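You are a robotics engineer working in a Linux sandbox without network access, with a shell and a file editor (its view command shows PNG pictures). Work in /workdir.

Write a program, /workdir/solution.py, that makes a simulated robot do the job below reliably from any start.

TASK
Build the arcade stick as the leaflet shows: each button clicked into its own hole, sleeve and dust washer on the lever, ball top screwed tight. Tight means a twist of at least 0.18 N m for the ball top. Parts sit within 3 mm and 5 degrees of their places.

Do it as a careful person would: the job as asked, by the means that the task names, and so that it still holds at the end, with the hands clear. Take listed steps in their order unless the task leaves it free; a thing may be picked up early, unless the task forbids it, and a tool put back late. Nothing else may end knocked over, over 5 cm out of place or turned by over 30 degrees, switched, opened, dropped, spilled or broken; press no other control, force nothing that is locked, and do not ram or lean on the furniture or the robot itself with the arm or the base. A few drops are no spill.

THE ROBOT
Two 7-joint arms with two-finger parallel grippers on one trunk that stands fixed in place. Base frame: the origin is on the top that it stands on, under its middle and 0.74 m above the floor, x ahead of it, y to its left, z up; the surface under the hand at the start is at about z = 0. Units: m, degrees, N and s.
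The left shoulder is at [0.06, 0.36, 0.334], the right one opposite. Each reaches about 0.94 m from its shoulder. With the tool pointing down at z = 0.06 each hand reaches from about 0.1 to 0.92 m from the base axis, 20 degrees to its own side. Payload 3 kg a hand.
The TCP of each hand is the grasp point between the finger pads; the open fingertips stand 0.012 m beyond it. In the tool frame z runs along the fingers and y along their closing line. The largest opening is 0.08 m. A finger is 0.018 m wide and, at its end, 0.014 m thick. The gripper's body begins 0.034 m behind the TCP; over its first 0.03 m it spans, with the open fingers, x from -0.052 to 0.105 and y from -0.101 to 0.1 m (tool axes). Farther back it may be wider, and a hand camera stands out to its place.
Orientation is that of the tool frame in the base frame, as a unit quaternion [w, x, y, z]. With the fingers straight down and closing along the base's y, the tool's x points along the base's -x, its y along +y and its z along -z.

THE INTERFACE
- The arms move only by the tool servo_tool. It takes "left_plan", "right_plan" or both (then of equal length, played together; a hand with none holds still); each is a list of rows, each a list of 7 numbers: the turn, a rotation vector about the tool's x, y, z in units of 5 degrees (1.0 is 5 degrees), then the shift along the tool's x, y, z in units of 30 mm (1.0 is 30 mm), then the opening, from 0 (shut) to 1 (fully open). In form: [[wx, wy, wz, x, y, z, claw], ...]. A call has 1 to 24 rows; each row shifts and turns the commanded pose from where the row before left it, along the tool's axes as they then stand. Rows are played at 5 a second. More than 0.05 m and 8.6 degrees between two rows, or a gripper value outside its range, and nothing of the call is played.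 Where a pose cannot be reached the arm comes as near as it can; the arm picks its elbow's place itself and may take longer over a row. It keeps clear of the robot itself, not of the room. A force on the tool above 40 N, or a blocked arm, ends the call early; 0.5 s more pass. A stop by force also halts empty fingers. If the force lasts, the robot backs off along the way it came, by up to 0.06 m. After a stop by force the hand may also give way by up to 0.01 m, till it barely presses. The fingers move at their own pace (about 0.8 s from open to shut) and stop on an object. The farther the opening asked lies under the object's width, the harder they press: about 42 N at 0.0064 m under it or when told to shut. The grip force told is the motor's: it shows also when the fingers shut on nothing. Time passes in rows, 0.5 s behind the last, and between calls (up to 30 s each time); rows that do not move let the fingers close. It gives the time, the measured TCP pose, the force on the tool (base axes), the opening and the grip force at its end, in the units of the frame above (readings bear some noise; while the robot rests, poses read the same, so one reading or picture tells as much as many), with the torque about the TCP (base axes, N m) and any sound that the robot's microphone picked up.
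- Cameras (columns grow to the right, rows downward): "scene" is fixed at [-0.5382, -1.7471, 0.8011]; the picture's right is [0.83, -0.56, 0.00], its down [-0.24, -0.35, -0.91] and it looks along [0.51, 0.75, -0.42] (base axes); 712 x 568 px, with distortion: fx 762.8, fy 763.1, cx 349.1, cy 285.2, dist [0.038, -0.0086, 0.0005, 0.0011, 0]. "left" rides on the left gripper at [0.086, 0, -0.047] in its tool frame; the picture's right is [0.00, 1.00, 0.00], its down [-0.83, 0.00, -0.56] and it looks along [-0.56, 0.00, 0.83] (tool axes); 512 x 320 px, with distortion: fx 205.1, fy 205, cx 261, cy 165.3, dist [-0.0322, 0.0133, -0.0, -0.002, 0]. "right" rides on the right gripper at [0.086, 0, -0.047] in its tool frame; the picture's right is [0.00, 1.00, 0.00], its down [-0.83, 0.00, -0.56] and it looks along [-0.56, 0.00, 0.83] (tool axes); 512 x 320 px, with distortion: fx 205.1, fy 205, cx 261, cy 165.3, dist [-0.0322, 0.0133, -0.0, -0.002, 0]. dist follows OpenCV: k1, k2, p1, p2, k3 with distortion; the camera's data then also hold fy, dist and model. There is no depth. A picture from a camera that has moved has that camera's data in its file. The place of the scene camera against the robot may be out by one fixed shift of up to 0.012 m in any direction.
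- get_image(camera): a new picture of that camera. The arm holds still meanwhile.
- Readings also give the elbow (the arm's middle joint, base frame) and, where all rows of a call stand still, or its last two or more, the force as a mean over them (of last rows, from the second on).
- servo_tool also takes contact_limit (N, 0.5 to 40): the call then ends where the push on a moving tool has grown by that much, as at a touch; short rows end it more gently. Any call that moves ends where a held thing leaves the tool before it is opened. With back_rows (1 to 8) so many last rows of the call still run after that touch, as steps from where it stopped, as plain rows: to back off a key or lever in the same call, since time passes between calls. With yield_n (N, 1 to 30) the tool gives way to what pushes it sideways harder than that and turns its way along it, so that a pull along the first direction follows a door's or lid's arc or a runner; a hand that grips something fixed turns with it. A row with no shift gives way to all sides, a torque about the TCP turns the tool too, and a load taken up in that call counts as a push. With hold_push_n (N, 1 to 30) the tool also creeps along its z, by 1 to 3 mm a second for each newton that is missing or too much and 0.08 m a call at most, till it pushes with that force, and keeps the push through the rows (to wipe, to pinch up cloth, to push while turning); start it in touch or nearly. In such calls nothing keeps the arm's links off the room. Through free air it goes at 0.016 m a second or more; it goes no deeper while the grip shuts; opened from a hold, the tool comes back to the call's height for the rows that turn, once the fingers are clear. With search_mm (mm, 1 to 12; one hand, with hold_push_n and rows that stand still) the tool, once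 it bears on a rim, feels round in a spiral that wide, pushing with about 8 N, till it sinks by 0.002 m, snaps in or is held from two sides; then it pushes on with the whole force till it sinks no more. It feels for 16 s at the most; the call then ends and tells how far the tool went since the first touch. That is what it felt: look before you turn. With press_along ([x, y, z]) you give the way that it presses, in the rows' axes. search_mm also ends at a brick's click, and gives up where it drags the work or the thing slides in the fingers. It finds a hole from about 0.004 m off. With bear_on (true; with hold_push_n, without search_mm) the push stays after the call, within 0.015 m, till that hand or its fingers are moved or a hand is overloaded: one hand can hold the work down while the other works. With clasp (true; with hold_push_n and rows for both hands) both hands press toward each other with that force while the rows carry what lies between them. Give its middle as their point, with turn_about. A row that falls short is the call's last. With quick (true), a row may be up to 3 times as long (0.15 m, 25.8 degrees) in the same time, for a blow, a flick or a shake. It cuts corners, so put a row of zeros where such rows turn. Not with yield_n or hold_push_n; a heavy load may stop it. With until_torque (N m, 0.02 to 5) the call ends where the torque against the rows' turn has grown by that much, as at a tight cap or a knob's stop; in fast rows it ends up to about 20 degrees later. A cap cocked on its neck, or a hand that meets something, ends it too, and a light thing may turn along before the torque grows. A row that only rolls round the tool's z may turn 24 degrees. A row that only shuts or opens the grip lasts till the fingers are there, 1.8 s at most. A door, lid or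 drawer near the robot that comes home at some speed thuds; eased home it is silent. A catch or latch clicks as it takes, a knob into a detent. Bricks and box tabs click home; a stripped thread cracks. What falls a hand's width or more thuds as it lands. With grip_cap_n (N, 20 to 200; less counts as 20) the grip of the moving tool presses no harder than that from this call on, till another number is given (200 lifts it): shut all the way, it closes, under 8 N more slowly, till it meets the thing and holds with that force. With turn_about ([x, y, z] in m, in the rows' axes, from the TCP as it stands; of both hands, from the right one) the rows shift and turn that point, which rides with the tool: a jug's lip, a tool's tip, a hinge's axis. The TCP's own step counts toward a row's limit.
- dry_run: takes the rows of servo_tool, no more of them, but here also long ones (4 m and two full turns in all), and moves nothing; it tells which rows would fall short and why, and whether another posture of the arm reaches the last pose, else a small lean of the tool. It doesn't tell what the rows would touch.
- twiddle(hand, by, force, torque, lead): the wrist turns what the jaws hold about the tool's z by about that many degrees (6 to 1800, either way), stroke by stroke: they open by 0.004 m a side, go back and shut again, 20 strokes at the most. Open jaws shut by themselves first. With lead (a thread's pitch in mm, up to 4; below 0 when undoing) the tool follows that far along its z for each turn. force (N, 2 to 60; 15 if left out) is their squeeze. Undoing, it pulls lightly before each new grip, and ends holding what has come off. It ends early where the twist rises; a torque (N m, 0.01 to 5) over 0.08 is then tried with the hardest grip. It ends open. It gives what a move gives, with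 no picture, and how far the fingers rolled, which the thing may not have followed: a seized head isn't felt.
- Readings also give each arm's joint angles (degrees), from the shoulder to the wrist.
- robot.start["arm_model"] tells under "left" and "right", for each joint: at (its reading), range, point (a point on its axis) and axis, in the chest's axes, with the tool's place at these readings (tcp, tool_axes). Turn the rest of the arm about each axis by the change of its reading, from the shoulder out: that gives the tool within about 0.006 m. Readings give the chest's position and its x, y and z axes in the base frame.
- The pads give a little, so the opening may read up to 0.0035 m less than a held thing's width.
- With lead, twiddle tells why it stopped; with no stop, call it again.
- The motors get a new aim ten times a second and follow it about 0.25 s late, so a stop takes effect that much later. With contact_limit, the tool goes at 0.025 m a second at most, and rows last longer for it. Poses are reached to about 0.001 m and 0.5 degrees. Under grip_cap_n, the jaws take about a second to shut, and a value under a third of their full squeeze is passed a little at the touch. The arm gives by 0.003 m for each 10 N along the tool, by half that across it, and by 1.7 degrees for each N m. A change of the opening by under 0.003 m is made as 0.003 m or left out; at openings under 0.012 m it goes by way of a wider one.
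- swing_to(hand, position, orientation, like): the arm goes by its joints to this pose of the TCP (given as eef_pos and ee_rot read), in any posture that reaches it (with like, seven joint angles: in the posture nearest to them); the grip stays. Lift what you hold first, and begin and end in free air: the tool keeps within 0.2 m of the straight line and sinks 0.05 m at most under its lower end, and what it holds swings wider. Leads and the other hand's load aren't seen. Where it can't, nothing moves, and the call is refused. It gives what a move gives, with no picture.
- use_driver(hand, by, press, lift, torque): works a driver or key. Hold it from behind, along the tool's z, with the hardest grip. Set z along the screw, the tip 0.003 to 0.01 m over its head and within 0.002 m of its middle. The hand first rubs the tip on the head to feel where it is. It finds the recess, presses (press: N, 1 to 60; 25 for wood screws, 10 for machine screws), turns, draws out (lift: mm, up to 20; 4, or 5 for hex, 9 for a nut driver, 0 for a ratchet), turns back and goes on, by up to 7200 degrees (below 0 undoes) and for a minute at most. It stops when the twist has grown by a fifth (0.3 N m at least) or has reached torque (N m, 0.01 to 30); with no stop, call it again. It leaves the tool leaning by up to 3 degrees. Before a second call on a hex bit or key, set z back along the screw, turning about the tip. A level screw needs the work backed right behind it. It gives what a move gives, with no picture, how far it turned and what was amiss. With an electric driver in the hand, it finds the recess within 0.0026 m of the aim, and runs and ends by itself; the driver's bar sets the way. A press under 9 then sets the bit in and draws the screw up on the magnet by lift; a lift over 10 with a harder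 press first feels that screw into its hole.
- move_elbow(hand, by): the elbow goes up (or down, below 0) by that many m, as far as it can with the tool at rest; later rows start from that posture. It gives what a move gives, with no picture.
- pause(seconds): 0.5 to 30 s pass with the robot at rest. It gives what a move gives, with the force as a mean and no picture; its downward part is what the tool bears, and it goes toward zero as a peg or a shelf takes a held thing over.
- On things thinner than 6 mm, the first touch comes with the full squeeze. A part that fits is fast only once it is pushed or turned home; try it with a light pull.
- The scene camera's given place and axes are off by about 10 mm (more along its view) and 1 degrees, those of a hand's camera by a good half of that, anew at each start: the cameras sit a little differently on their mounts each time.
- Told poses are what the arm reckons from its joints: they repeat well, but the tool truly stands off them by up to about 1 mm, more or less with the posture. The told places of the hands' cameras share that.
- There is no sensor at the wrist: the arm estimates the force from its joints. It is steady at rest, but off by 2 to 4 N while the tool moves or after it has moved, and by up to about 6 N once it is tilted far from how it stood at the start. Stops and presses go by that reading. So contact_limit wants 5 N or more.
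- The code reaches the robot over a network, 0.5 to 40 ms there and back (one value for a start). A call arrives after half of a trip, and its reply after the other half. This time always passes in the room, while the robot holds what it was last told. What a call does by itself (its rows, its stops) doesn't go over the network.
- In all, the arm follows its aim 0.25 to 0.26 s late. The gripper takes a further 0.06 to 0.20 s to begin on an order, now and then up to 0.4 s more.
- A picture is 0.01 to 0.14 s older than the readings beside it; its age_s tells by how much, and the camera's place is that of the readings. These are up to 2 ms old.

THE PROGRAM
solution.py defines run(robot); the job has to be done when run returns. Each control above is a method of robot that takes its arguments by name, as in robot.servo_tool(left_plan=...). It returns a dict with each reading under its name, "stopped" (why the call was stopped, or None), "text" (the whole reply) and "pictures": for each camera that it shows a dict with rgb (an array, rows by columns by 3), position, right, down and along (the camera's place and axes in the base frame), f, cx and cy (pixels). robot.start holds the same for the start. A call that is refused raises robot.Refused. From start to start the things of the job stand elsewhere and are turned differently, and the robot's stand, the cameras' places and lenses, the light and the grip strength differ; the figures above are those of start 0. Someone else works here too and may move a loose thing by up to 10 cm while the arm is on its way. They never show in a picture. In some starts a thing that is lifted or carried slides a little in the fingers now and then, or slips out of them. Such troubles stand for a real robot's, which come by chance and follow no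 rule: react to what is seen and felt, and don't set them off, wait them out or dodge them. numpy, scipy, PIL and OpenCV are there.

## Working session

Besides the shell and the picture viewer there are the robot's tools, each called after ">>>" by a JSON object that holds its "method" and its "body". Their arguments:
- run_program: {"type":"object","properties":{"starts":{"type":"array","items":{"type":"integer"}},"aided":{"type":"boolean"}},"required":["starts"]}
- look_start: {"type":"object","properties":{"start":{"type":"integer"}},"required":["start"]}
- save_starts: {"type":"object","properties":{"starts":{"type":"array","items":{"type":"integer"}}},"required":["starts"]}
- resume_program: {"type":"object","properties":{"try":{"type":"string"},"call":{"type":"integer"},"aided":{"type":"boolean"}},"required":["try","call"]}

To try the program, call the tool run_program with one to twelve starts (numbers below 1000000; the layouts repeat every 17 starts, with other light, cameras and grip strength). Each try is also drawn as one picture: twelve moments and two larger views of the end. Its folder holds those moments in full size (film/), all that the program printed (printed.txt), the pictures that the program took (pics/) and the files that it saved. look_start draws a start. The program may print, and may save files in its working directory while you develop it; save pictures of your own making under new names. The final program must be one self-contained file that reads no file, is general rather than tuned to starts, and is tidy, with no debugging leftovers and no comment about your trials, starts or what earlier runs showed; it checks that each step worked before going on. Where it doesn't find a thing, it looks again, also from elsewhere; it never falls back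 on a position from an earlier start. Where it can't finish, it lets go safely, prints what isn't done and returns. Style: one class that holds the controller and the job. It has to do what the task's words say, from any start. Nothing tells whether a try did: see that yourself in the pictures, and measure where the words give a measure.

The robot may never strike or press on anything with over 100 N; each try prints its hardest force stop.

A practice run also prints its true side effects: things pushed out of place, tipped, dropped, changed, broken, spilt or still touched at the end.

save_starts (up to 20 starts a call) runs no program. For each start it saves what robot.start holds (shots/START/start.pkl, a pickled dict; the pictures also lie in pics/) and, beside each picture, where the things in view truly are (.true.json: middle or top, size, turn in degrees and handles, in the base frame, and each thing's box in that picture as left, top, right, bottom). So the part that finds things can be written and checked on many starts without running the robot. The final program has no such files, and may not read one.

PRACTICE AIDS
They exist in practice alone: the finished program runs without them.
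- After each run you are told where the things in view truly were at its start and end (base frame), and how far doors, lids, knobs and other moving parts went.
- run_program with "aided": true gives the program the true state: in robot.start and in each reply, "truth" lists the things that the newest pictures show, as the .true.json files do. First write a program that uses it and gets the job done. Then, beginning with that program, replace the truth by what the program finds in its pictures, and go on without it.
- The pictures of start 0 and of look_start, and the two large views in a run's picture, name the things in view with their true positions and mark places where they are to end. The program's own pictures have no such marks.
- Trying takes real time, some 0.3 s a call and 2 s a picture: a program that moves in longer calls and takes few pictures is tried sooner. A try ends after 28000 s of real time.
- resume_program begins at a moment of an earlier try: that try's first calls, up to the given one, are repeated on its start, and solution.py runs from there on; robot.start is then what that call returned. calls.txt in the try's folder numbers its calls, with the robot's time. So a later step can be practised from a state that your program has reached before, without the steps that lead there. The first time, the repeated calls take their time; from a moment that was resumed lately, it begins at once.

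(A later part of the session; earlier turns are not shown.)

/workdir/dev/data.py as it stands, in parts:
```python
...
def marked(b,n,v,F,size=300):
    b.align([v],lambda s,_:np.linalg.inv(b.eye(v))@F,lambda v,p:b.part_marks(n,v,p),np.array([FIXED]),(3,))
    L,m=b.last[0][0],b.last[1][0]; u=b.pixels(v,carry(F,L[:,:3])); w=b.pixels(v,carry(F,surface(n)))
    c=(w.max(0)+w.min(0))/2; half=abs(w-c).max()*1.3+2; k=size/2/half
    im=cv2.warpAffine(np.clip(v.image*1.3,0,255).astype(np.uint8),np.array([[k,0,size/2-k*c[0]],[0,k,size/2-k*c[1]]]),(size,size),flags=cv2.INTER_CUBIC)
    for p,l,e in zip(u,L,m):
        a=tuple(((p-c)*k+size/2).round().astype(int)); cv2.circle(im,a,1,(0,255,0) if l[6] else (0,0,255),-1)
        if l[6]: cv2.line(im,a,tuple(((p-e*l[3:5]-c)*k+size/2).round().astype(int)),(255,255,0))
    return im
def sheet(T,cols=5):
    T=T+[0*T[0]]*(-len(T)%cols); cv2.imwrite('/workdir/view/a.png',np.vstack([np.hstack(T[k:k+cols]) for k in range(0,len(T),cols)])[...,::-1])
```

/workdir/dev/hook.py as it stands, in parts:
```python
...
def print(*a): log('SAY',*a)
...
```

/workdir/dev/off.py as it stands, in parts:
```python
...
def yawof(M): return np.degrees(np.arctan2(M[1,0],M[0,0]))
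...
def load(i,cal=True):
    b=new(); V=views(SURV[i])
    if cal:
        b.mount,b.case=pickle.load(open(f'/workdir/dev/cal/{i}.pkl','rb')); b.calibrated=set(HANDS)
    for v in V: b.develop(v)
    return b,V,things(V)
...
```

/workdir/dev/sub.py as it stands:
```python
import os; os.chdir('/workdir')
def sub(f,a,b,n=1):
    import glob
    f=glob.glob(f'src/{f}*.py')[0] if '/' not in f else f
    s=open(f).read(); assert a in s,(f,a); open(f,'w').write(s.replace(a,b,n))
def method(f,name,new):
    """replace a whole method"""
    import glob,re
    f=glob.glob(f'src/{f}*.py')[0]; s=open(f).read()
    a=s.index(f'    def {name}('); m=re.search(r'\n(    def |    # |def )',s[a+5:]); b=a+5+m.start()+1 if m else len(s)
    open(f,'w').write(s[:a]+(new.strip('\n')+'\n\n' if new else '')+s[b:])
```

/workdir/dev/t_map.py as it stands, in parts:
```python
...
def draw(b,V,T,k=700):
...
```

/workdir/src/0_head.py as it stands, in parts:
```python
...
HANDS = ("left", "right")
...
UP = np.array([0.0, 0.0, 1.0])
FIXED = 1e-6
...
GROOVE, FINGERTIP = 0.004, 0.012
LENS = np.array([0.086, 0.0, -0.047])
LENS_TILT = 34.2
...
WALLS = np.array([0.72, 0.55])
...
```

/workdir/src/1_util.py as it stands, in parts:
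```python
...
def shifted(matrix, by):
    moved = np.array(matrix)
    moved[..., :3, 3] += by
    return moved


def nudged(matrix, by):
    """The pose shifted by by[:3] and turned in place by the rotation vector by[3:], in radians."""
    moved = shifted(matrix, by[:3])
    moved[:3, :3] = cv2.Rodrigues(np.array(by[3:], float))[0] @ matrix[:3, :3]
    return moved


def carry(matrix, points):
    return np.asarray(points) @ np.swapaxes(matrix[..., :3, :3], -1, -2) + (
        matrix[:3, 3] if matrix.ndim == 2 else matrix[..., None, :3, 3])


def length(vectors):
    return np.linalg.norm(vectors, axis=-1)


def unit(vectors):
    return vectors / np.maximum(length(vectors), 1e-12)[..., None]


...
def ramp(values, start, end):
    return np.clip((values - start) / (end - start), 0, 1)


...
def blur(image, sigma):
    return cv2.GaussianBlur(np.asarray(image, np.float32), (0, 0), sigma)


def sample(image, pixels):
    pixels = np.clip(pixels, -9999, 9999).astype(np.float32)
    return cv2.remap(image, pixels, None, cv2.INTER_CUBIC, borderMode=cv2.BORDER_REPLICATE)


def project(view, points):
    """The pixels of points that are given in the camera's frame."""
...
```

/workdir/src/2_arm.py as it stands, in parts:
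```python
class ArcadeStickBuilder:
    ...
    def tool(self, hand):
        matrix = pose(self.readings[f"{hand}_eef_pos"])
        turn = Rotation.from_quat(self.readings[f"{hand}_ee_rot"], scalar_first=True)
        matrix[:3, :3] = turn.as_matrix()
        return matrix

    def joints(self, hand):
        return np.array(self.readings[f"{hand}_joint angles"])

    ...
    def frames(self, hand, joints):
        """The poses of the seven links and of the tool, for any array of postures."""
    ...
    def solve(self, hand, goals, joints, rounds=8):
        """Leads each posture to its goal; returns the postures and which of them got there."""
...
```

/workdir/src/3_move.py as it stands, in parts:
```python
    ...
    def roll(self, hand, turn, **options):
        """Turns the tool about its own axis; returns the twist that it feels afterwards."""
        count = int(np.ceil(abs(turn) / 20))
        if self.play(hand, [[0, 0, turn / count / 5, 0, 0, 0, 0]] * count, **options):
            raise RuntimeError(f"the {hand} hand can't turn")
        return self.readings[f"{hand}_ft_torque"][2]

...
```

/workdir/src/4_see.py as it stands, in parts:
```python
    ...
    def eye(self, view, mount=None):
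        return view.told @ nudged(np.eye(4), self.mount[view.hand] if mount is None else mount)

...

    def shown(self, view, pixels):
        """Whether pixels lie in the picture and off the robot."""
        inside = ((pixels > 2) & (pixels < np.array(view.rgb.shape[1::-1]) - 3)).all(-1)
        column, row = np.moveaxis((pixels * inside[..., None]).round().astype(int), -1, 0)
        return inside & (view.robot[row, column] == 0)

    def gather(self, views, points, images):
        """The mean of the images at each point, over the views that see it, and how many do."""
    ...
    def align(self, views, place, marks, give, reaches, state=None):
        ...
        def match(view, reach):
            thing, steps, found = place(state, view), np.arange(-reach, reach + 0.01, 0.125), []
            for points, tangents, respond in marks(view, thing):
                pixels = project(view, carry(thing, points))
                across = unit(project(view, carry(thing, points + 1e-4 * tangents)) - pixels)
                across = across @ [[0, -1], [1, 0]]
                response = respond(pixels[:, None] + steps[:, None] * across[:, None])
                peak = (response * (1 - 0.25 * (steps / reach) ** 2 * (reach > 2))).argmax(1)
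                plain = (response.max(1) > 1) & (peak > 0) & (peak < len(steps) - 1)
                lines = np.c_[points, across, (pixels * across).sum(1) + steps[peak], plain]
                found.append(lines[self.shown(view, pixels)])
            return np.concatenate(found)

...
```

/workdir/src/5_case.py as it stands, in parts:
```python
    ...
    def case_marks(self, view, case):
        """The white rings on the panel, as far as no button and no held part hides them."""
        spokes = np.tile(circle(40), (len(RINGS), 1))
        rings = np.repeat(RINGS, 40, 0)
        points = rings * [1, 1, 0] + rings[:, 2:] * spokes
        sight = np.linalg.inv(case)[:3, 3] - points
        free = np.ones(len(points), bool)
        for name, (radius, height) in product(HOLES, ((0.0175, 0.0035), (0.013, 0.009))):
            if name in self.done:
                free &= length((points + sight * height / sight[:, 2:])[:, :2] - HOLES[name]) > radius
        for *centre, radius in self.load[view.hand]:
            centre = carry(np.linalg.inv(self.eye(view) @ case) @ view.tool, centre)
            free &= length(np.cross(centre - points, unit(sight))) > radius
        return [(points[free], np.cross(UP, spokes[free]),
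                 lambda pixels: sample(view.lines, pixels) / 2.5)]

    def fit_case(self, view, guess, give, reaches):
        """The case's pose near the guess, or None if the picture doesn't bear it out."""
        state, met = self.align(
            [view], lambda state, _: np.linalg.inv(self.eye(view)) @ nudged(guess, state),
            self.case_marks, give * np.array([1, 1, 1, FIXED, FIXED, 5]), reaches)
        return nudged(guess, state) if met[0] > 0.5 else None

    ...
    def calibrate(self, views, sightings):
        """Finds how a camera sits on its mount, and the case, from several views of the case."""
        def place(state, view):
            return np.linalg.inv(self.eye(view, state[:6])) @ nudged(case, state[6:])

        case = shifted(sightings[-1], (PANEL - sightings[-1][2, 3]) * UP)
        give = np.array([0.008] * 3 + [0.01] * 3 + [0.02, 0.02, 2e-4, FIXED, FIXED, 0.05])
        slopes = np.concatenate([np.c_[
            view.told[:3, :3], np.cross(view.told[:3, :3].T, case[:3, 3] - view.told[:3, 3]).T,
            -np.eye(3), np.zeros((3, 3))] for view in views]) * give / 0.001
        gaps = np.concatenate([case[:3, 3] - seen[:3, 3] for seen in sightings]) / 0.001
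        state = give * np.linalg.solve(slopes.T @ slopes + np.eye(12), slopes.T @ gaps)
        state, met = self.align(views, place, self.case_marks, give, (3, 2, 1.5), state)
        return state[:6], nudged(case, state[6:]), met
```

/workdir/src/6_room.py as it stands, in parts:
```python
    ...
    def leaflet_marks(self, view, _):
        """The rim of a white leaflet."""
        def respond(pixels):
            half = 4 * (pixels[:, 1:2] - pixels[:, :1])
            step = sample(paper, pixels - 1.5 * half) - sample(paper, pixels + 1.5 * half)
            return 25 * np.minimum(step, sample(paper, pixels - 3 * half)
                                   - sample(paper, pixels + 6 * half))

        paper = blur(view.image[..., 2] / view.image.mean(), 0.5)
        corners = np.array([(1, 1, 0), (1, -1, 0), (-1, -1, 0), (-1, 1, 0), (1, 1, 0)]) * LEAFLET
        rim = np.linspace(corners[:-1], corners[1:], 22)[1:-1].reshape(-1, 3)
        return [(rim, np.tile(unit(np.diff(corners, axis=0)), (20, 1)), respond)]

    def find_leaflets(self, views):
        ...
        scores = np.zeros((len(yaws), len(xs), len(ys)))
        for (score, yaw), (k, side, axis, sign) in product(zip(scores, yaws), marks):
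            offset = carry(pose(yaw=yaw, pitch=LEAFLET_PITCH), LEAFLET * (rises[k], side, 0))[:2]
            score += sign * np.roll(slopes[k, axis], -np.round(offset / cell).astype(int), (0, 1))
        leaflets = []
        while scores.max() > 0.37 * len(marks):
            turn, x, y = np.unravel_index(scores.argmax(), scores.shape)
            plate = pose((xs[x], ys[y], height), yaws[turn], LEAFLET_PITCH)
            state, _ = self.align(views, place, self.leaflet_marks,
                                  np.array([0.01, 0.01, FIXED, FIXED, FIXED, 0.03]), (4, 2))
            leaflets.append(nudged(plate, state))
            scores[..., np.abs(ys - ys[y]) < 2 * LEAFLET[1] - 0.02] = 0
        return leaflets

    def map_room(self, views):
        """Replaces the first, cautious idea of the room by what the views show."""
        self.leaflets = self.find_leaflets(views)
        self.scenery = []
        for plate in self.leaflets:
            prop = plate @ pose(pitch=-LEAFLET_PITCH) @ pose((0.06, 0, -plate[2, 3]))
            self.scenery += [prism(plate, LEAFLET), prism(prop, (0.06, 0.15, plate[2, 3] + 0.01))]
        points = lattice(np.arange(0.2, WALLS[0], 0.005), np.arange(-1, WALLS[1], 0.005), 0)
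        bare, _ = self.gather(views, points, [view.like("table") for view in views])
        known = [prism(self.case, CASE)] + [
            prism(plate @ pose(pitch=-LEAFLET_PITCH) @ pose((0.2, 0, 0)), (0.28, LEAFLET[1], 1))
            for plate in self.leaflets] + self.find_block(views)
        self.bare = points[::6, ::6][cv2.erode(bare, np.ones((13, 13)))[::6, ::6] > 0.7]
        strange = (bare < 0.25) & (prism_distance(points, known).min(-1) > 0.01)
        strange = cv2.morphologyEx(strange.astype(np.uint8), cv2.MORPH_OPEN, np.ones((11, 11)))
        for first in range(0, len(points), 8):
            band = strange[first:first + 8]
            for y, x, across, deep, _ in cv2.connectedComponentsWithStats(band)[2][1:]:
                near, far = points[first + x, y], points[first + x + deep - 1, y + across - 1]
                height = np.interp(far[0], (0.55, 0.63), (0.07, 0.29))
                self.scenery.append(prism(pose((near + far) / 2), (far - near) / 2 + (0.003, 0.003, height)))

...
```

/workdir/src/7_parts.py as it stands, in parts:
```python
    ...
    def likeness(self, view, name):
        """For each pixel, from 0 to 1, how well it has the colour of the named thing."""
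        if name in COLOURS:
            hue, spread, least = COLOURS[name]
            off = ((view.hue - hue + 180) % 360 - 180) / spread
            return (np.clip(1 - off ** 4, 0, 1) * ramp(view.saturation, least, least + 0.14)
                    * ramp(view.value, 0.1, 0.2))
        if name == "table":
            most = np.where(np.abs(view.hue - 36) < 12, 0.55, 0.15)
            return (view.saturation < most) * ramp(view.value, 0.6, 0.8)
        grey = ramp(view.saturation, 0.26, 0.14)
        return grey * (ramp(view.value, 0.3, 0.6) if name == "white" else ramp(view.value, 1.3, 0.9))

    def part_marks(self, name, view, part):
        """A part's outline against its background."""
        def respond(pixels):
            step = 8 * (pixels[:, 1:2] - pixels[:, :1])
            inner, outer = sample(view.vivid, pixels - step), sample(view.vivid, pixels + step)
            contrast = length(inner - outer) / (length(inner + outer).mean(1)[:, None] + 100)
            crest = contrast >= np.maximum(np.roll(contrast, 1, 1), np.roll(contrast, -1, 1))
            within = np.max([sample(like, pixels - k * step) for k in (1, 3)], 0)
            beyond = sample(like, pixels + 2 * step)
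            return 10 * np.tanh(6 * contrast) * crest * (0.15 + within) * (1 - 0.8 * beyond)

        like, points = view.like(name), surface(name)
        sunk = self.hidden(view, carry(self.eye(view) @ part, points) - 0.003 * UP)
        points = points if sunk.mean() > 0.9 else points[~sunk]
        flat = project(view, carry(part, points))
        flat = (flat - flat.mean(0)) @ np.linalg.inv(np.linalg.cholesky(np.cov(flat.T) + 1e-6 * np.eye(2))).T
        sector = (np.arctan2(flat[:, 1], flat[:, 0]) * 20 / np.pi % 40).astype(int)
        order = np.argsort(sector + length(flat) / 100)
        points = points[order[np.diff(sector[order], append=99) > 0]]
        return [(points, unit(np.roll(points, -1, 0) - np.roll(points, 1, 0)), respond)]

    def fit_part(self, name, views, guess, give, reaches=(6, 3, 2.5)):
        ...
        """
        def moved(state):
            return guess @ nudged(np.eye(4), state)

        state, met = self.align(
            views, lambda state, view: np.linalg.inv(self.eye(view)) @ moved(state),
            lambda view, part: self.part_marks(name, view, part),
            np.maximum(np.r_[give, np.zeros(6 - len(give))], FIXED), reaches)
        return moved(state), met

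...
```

```bash
cd /workdir/dev && python3 - <<'E'
from sub import *
sub('0','''LENS = np.array''','''PAD_EDGE = np.array([(0.00754, 0.01018, 0.01048), (0.00862, 0.00963, -0.00515), (-0.009, 0.00975, -0.00503)])
LENS = np.array''')
method('4','align','''
    def align(self, views, things, give, reaches, state=None):
        """Fits a state so that the marks of some things fall on what the pictures show.

        A thing is a pair of functions. place(state, view) is its pose in the camera's frame.
        marks(view, that pose) gives its points, their tangents, and a response to rows of pixels
        across them, which peaks at the mark and passes 1 if that is plain. give is how far each
        entry of the state may plausibly be from zero, reaches how many pixels each round searches.
        Returns the state and, for each thing and view, the share of marks that are met.
        """
        def match(place, marks, view):
            thing, steps = place(state, view), np.arange(-reach, reach + 0.01, 0.125)
            points, tangents, respond = marks(view, thing)
            pixels = project(view, carry(thing, points))
            across = unit(project(view, carry(thing, points + 1e-4 * tangents)) - pixels) @ [[0, -1], [1, 0]]
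            response = respond(pixels[:, None] + steps[:, None] * across[:, None], across[:, None])
            peak = (response * (1 - 0.25 * (steps / reach) ** 2 * (reach > 2))).argmax(1)
            plain = (response.max(1) > 1) & (peak > 0) & (peak < len(steps) - 1)
            return np.c_[points, across, (pixels * across).sum(1) + steps[peak], plain][self.shown(view, pixels)]

        def misses(trial):
            return [(project(view, carry(place(trial, view), lines[:, :3])) * lines[:, 3:5]).sum(1) - lines[:, 5]
                    for (place, _, view), lines in zip(sights, matches)]

        sights = [(*thing, view) for thing, view in product(things, views)]
        state = np.zeros(len(give)) if state is None else np.array(state)
        for reach in reaches:
            matches = [match(*sight) for sight in sights]
            plain = np.concatenate(matches)[:, 6]
            for scale in (reach, reach / 3, reach / 5):
                miss = np.concatenate(misses(state))
                slopes = np.array([np.concatenate(misses(state + 1e-3 * step)) - miss
                                   for step in np.diag(give)]) * 1e3
                weighted = slopes * plain / (1 + (miss / scale) ** 2)
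                state -= give * np.linalg.solve(weighted @ slopes.T + np.eye(len(give)),
                                                weighted @ miss + state / give)
        self.last = matches, misses(state)
        return state, np.array([(lines[:, 6] / (1 + (miss / 0.4 / reach) ** 4)).sum() / max(len(miss), 12)
                                for lines, miss in zip(matches, misses(state))])
''')
sub('5','''        return [(points[free], np.cross(UP, spokes[free]),
                 lambda pixels: sample(view.lines, pixels) / 2.5)]
''','''        return points[free], np.cross(UP, spokes[free]), lambda pixels, _: sample(view.lines, pixels) / 2.5

    def pad_marks(self, view, _):
        """The edges of the black pads on the grey fingers."""
        edges = np.linspace(PAD_EDGE[:-1], PAD_EDGE[1:], 16)[3:-3].reshape(-1, 3) + (0, view.width / 2, 0)
        tangents = np.tile(unit(np.diff(PAD_EDGE, axis=0)), (10, 1))
        grey = blur(view.image.mean(2), 0.6)
        return (np.r_[edges, edges * (1, -1, 1)], np.r_[tangents, tangents * (-1, 1, -1)],
                lambda pixels, out: (sample(grey, pixels + out) - sample(grey, pixels - out)) / 15)
''')
sub('5','''        state, met = self.align(
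            [view], lambda state, _: np.linalg.inv(self.eye(view)) @ nudged(guess, state),
            self.case_marks, give * np.array([1, 1, 1, FIXED, FIXED, 5]), reaches)
''','''        def place(state, view):
            return np.linalg.inv(self.eye(view)) @ nudged(guess, state)

        state, met = self.align([view], [(place, self.case_marks)],
                                give * np.array([1, 1, 1, FIXED, FIXED, 5]), reaches)
''')
sub('5','''        case = shifted(sightings[-1]''','''        def pads(state, view):
            return np.linalg.inv(self.eye(view, state[:6])) @ view.tool

        case = shifted(sightings[-1]''')
sub('5','''from several views of the case.''','''from views of the case and the pads.''')
sub('5','self.align(views, place, self.case_marks, give, (3, 2, 1.5), state)','self.align(views, [(place, self.case_marks), (pads, self.pad_marks)], give,\n                                (6, 3, 2, 1.5), state)')
sub('6','''        def respond(pixels):
            half = 4 * (pixels[:, 1:2] - pixels[:, :1])
            step = sample(paper, pixels - 1.5 * half) - sample(paper, pixels + 1.5 * half)
            return 25 * np.minimum(step, sample(paper, pixels - 3 * half)
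                                   - sample(paper, pixels + 6 * half))
''','''        def respond(pixels, out):
            return 25 * np.min([sample(paper, pixels - inner * out) - sample(paper, pixels + outer * out)
                                for inner, outer in ((0.75, 0.75), (1.5, 3))], 0)
''')
sub('6','return [(rim, np.tile(unit(np.diff(corners, axis=0)), (20, 1)), respond)]','return rim, np.tile(unit(np.diff(corners, axis=0)), (20, 1)), respond')
sub('6','self.align(views, place, self.leaflet_marks,','self.align(views, [(place, self.leaflet_marks)],')
sub('7','''        def respond(pixels):
            step = 8 * (pixels[:, 1:2] - pixels[:, :1])
''','''        def respond(pixels, out):
''')
sub('7','- step), sample(view.vivid, pixels + step)','- out), sample(view.vivid, pixels + out)'); sub('7','k * step','k * out'); sub('7','2 * step','2 * out')
sub('7','return [(points, unit(np.roll(points, -1, 0) - np.roll(points, 1, 0)), respond)]','return points, unit(np.roll(points, -1, 0) - np.roll(points, 1, 0)), respond')
sub('7','''        def moved(state):
            return guess @ nudged(np.eye(4), state)

        state, met = self.align(
            views, lambda state, view: np.linalg.inv(self.eye(view)) @ moved(state),
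            lambda view, part: self.part_marks(name, view, part),
            np.maximum(np.r_[give, np.zeros(6 - len(give))], FIXED), reaches)
        return moved(state), met''','''        def place(state, view):
            return np.linalg.inv(self.eye(view)) @ guess @ nudged(np.eye(4), state)

        state, met = self.align(views, [(place, partial(self.part_marks, name))],
                                np.maximum(np.r_[give, np.zeros(6 - len(give))], FIXED), reaches)
        return guess @ nudged(np.eye(4), state), met''')
sub('7','''        if name == "table":
            most = np.where(np.abs(view.hue - 36) < 12, 0.55, 0.15)
            return (view.saturation < most) * ramp(view.value, 0.6, 0.8)
''','''        if name in ("wood", "desk"):
            wooden = (np.abs(view.hue - 36) < 12) & (view.saturation > 0.14) & (view.saturation < 0.55)
            return (wooden if name == "wood" else view.saturation <= 0.14) * ramp(view.value, 0.6, 0.8)
''')
sub('6','''        bare, _ = self.gather(views, points, [view.like("table") for view in views])
''','''        wood, desk = (self.gather(views, points, [view.like(kind) for view in views])[0]
                      for kind in ("wood", "desk"))
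        bare = wood + desk * (desk[:50].sum(0) > 0.3 * wood[:50].sum(0))
        lined, _ = self.gather(views, points, [
            cv2.dilate(length(view.vivid - blur(view.vivid, 3)), np.ones((3, 3))) for view in views])
''')
sub('6','cv2.erode(bare, np.ones','cv2.erode(bare * (lined < 30), np.ones')
sub('dev/data.py',"b.align([v],lambda s,_:np.linalg.inv(b.eye(v))@F,lambda v,p:b.part_marks(n,v,p),","b.align([v],[(lambda s,_:np.linalg.inv(b.eye(v))@F,lambda v,p:b.part_marks(n,v,p))],")
E
cat > t_cal.py <<'E'
from t_map import *
import gc
D=[];ims=[]
for i in range(17):
    b,V,T=load(i,False); S=pickle.load(open(f'/tmp/S{i}.pkl','rb')); c=T['arcade stick case']; C={}
    for h in HANDS:
        ids=[k for k,v in enumerate(V) if v.hand==h and S[k] is not None]
        b.mount[h],C[h],m=b.calibrate([V[k] for k in ids],[S[k] for k in ids])
        if m.min()<.7: print(i,h,m)
    b.case=C['right']; pickle.dump((b.mount,b.case),open(f'/workdir/dev/cal/{i}.pkl','wb'))
    D.append([yawof(C['left'])-yawof(C['right']),*(C['left']-C['right'])[:2,3]*1e3,*(C['right'][:2,3]-c['centre'][:2])*1e3,np.sqrt(np.mean(b.last[1][-1]**2))])
    W=[V[k] for k in(1,2,3,8,9,10)]; b.map_room(W); ims.append(cv2.resize(draw(b,W,T,400),None,fx=.9,fy=.9,interpolation=cv2.INTER_AREA))
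    pickle.dump({k:getattr(b,k) for k in('scenery','leaflets','block','bare','case')},open(f'/tmp/room{i}.pkl','wb')); del V,W; gc.collect()
print(np.sqrt(np.mean(np.square(D),0))); sheet(ims,3)
E
python3 t_cal.py
```

```text
0 left [0.98 0.91 0.88 0.95 0.92 0.93 0.78 0.83 0.15 0.79 0.82 0.73]
0 right [0.97 0.96 0.94 0.95 0.97 0.93 0.96 0.98 0.47 0.72 0.79 0.82 0.09 0.81 0.81 0.36]
1 left [0.94 0.97 0.86 0.96 0.79 0.96 0.95 0.   0.   0.   0.   0.   0.   0.  ]
1 right [0.96 0.85 0.86 0.66 0.98 0.88 0.97 0.99 0.   0.   0.   0.   0.   0.   0.   0.  ]
2 left [0.98 0.98 0.91 0.99 0.92 0.98 0.95 0.   0.   0.   0.   0.   0.   0.  ]
2 right [0.96 0.97 0.95 0.78 0.96 0.92 0.96 0.98 0.81 0.6  0.79 0.79 0.14 0.83 0.81 0.82]
3 left [0.96 0.97 0.84 0.96 0.43 0.79 0.99 0.   0.   0.   0.   0.06 0.57 0.  ]
3 right [0.98 0.98 0.92 0.96 0.97 0.95 0.98 0.97 0.02 0.4  0.76 0.07 0.05 0.08 0.8  0.98]
4 left [0.98 0.97 0.95 0.97 0.87 0.98 0.91 0.69 0.66 0.01 0.26 0.41 0.31 0.83]
4 right [0.89 0.98 0.89 0.91 0.97 0.92 0.97 0.92 0.49 0.15 0.5  0.14 0.24 0.1  0.05 0.58]
5 left [0.91 0.83 0.97 0.97 0.69 0.98 0.97 0.89 0.81 0.76 0.66 0.74 0.3  0.87]
5 right [0.87 0.98 0.95 0.96 0.95 0.71 0.96 0.99 0.06 0.55 0.04 0.41 0.   0.16 0.5  0.2 ]
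6 left [0.99 0.99 0.89 0.99 0.88 0.96 0.98 0.   0.   0.   0.   0.   0.   0.  ]
6 right [0.95 0.94 0.94 0.8  0.98 0.91 0.97 0.96 0.51 0.41 0.83 0.88 0.5  0.71 0.32 0.7 ]
7 left [0.96 0.99 0.89 0.99 0.94 0.98 0.98 0.52 0.2  0.56 0.77 0.32 0.29 0.83]
7 right [0.94 0.97 0.96 0.89 0.99 0.95 0.98 0.98 0.01 0.07 0.   0.06 0.03 0.   0.   0.  ]
8 left [0.98 0.97 0.87 0.99 0.89 0.98 0.98 0.   0.08 0.   0.03 0.17 0.06 0.16]
8 right [0.92 0.96 0.96 0.84 0.98 0.94 0.98 0.98 0.01 0.   0.04 0.16 0.09 0.04 0.02 0.05]
9 left [0.98 0.94 0.99 0.65 0.88 0.96 0.15 0.12 0.12 0.79 0.45 0.88]
9 right [0.93 0.94 0.93 0.9  0.95 0.77 0.86 0.98 0.25 0.   0.13 0.21 0.   0.13 0.16 0.13]
10 left [0.78 0.97 0.95 0.98 0.62 0.95 0.64 0.   0.   0.   0.   0.   0.   0.  ]
10 right [0.91 0.92 0.89 0.97 0.97 0.94 0.96 0.99 0.15 0.15 0.17 0.   0.24 0.17 0.   0.15]
11 left [0.94 0.97 0.91 0.71 0.9  0.98 0.96 0.   0.   0.   0.07 0.08 0.   0.  ]
11 right [0.97 0.92 0.88 0.91 0.96 0.97 0.98 0.99 0.   0.   0.   0.   0.   0.   0.   0.  ]
12 left [0.97 0.98 0.89 0.99 0.73 0.97 0.88 0.82 0.9  0.62 0.9  0.73 0.38 0.83]
12 right [0.94 0.97 0.93 0.89 0.99 0.88 0.98 0.97 0.24 0.   0.   0.08 0.19 0.12 0.07 0.11]
13 left [0.94 0.97 0.94 0.99 0.9  0.94 0.98 0.96 0.73 0.52 0.68 0.71 0.89 0.91]
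13 right [0.91 0.94 0.89 0.89 0.96 0.88 0.96 0.94 0.   0.   0.   0.   0.   0.   0.   0.  ]
14 left [0.95 0.54 0.76 0.95 0.89 0.97 0.97 0.   0.   0.   0.   0.   0.   0.  ]
14 right [0.95 0.97 0.84 0.83 0.98 0.88 0.96 0.97 0.26 0.22 0.31 0.79 0.79 0.12 0.85 0.45]
15 left [0.98 0.94 0.97 0.99 0.8  0.99 0.98 0.35 0.5  0.3  0.53 0.22 0.29 0.48]
15 right [0.95 0.89 0.89 0.8  0.99 0.92 0.97 0.98 0.   0.   0.   0.   0.   0.   0.   0.  ]
16 left [0.92 0.97 0.96 0.98 0.91 0.99 0.97 0.   0.   0.   0.   0.   0.   0.  ]
16 right [0.94 0.91 0.88 0.95 0.96 0.86 0.95 0.98 0.8  0.59 0.56 0.17 0.9  0.45 0.45 0.66]
[0.14 0.67 0.71 0.62 0.61  nan]
numpy/_core/fromnumeric.py:3860: RuntimeWarning: Mean of empty slice.
  return _methods._mean(a, axis=axis, dtype=dtype,
numpy/_core/_methods.py:144: RuntimeWarning: invalid value encountered in scalar divide
  ret = ret.dtype.type(ret / rcount)
```

View /workdir/view/a.png

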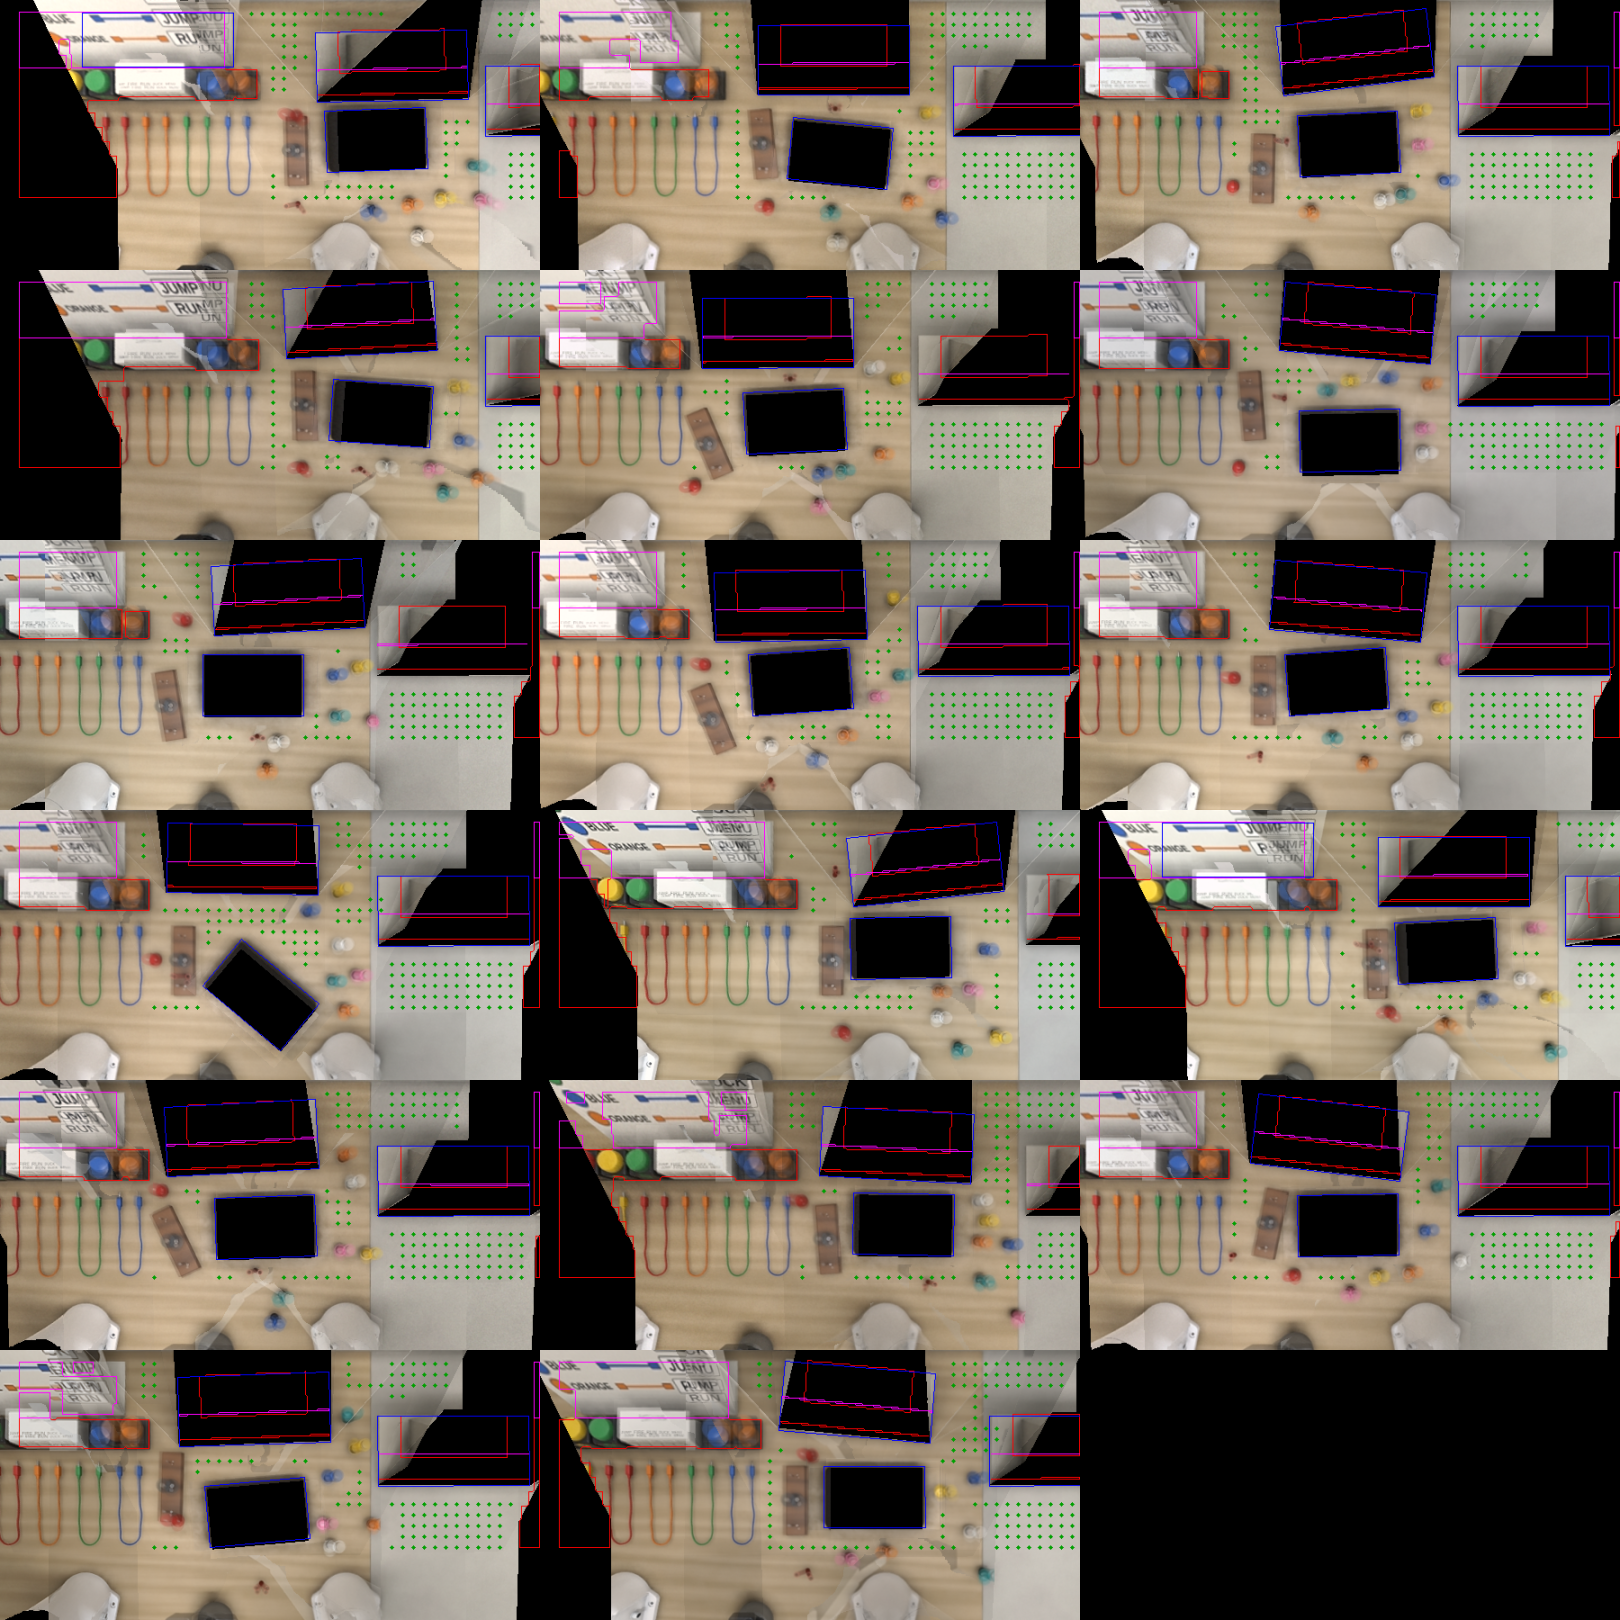

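```bash
cd /workdir/dev && python3 - <<'E'
from sub import *
sub('4','''    def shown(self, view, pixels):
        """Whether pixels lie in the picture and off the robot."""''','''    def shown(self, view, pixels, on_robot=False):
        """Whether pixels lie in the picture and, unless they are meant to be on it, off the robot."""''')
sub('4','(view.robot[row, column] == 0)','(view.robot[row, column] <= on_robot)')
sub('4','''            return np.c_[points, across, (pixels * across).sum(1) + steps[peak], plain][self.shown(view, pixels)]''','''            lines = np.c_[points, across, (pixels * across).sum(1) + steps[peak], plain]
            return lines[self.shown(view, pixels, on_robot=marks == self.pad_marks)]''')
sub('6','np.arange(0.2, WALLS[0], 0.005)','np.arange(0.14, WALLS[0], 0.005)'); sub('6','[:50]','[12:60]',2)
sub('6','strange = (bare < 0.25) &','strange = (bare < 0.25) & (points[..., 0] > 0.2) &')
sub('dev/t_cal.py','m.min()<.7','m.min()<.6')
E
python3 t_cal.py
```

```text
0 left [0.98 0.91 0.88 0.85 0.93 0.92 0.63 0.8  0.54 0.82 0.72 0.68]
0 right [0.97 0.96 0.93 0.95 0.96 0.94 0.96 0.98 0.71 0.62 0.49 0.58 0.57 0.7  0.68 0.6 ]
1 left [0.95 0.97 0.84 0.91 0.81 0.95 0.96 0.64 0.55 0.51 0.31 0.8  0.22 0.88]
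1 right [0.97 0.89 0.85 0.5  0.98 0.88 0.97 0.98 0.97 0.75 0.76 0.77 0.81 0.64 0.65 0.82]
2 left [0.98 0.87 0.9  0.98 0.93 0.98 0.89 0.15 0.24 0.48 0.5  0.45 0.2  0.38]
2 right [0.96 0.97 0.95 0.76 0.97 0.92 0.96 0.98 0.76 0.76 0.93 0.59 0.76 0.8  0.79 0.81]
3 left [0.93 0.82 0.88 0.91 0.37 0.75 0.97 0.64 0.45 0.33 0.7  0.22 0.03 0.19]
3 right [0.98 0.98 0.92 0.95 0.98 0.95 0.98 0.97 0.31 0.7  0.7  0.46 0.03 0.62 0.6  0.94]
4 left [0.98 0.98 0.95 0.98 0.86 0.97 0.92 0.71 0.81 0.21 0.55 0.48 0.62 0.56]
4 right [0.92 0.97 0.76 0.92 0.94 0.92 0.97 0.94 0.78 0.65 0.86 0.06 0.79 0.52 0.44 0.93]
5 left [0.93 0.82 0.91 0.95 0.69 0.97 0.96 0.87 0.63 0.51 0.52 0.76 0.64 0.86]
5 right [0.87 0.98 0.95 0.95 0.94 0.7  0.95 0.99 0.19 0.61 0.61 0.79 0.08 0.66 0.65 0.58]
6 left [0.99 0.99 0.88 0.99 0.88 0.95 0.97 0.64 0.98 0.15 0.01 0.84 0.72 0.66]
6 right [0.94 0.93 0.85 0.79 0.98 0.89 0.97 0.94 0.62 0.58 0.92 0.74 0.54 0.76 0.52 0.77]
7 left [0.95 0.97 0.9  0.99 0.93 0.97 0.98 0.72 0.55 0.26 0.91 0.37 0.58 0.82]
7 right [0.94 0.97 0.96 0.89 0.98 0.95 0.97 0.98 0.68 0.63 0.36 0.67 0.86 0.53 0.26 0.53]
8 left [0.97 0.97 0.86 0.99 0.89 0.98 0.98 0.77 0.87 0.   0.5  0.93 0.96 0.75]
8 right [0.89 0.96 0.96 0.85 0.95 0.94 0.98 0.98 0.55 0.07 0.8  0.25 0.68 0.84 0.63 0.85]
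9 left [0.98 0.94 0.99 0.65 0.88 0.96 0.58 0.55 0.18 0.86 0.29 0.74]
9 right [0.93 0.94 0.9  0.89 0.95 0.76 0.85 0.98 0.67 0.85 0.68 0.31 0.27 0.81 0.56 0.68]
10 left [0.64 0.98 0.96 0.89 0.54 0.76 0.85 0.38 0.52 0.74 0.91 0.68 0.01 0.53]
10 right [0.9  0.93 0.9  0.97 0.96 0.94 0.96 0.99 0.83 0.57 0.81 0.49 0.29 0.89 0.38 0.91]
11 left [0.96 0.95 0.91 0.58 0.95 0.98 0.97 0.78 0.88 0.75 0.55 0.58 0.6  0.79]
11 right [0.98 0.93 0.81 0.91 0.97 0.97 0.98 0.99 0.24 0.97 0.5  0.78 0.4  0.82 0.95 0.66]
12 left [0.97 0.98 0.89 0.99 0.73 0.97 0.89 0.8  0.67 0.55 0.81 0.72 0.57 0.48]
12 right [0.95 0.97 0.91 0.89 0.99 0.86 0.98 0.97 0.82 0.3  0.54 0.57 0.63 0.61 0.55 0.84]
13 left [0.95 0.97 0.94 0.99 0.9  0.94 0.98 0.86 0.94 0.38 0.69 0.82 0.84 0.9 ]
13 right [0.88 0.93 0.85 0.9  0.97 0.87 0.96 0.93 0.81 0.62 0.88 0.02 0.82 0.84 0.17 0.55]
14 left [0.96 0.43 0.8  0.96 0.9  0.98 0.98 0.64 0.78 0.39 0.5  0.77 0.54 0.82]
14 right [0.96 0.97 0.83 0.84 0.98 0.87 0.91 0.96 0.82 0.68 0.82 0.24 0.58 0.69 0.23 0.96]
15 right [0.94 0.88 0.86 0.82 0.99 0.92 0.97 0.98 0.6  0.58 0.86 0.49 0.14 0.99 0.54 0.98]
16 left [0.92 0.9  0.96 0.98 0.88 0.98 0.94 0.76 0.73 0.03 0.55 0.75 0.64 0.66]
16 right [0.94 0.89 0.91 0.95 0.95 0.86 0.96 0.98 0.67 0.66 0.66 0.64 0.84 0.38 0.55 0.74]
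[0.14 0.65 0.66 0.6  0.6  0.47]
```

```bash
cd /workdir/dev && cat > t_tmp.py <<'E'
from data import *
b,V,T=load(3)
for v in V[8:]:
    M=np.linalg.inv(v.tool)@v.told
    b.align([v],[(lambda s,v:np.linalg.inv(b.eye(v))@v.tool,b.pad_marks)],np.array([FIXED]),(3,)); m=b.last[1][0]
    print(M[:3,3]*1e3,Rotation.from_matrix(M[:3,:3]).as_rotvec(degrees=True),v.width*1e3,m.reshape(2,10,2).mean(1).ravel() if len(m)==40 else len(m))
E
python3 t_tmp.py
```

```text
[ 86.64  -0.24 -48.12] [-26.76 -26.75  87.1 ] 80.0 [ 0.29  0.49 -1.45  0.09]
[ 86.55  -0.19 -47.97] [-26.74 -26.86  87.06] 80.0 [ 0.45  0.85 -1.38  0.  ]
[ 85.6   -0.64 -47.97] [-26.81 -26.86  86.95] 80.0 [ 2.12  1.1  -0.5  -0.49]
[ 85.5   -0.29 -48.28] [-26.74 -26.78  87.07] 80.0 [ 1.77  0.21 -0.07 -0.33]
[ 86.16   0.35 -48.22] [-26.71 -26.67  87.11] 80.0 [-0.76 -0.93  0.62  1.7 ]
[ 86.3    0.61 -48.27] [-26.81 -26.77  87.05] 80.0 [-1.24 -1.82  1.02  1.66]
[ 85.85  -0.63 -48.44] [-26.73 -26.76  87.04] 80.0 [ 1.88  0.49 -1.1  -1.29]
```

```bash
cd /workdir/dev && cat > t_tmp.py <<'E'
from data import *
import gc
D=[];E=[];J=[]
for i in range(0,17,2):
    b,V,T=load(i); gc.collect()
    for h in HANDS:
        W=[v for v in V if v.hand==h]; M=np.mean([np.linalg.inv(v.tool)@v.told for v in W],0); d=[];e=[];j=[]
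        for v in W:
            c=b.fit_case(v,b.case,.003,(3,2,1.5))
            if c is not None: d.append((c-b.case)[:3,3]); e.append((v.told-v.tool@M)[:3,3]); j.append((v.tool-b.frames(h,v.joints[h])[7])[:3,3])
        D+=list(d-np.mean(d,0)); E+=e; J+=list(j-np.mean(j,0))
D,E,J=(np.array(a)*1e3 for a in(D,E,J))
print('sd',D.std(0),E.std(0),J.std(0),'slope case~e',(D*E).sum(0)/(E*E).sum(0),'slope (tool-fk)~e',(J*E).sum(0)/(E*E).sum(0))
E
python3 t_tmp.py
```

```text
sd [0.31 0.29 0.48] [0.29 0.27 0.16] [0.29 0.28 0.34] slope case~e [0.14 0.1  0.44] slope (tool-fk)~e [-0.12 -0.03 -0.25]
```

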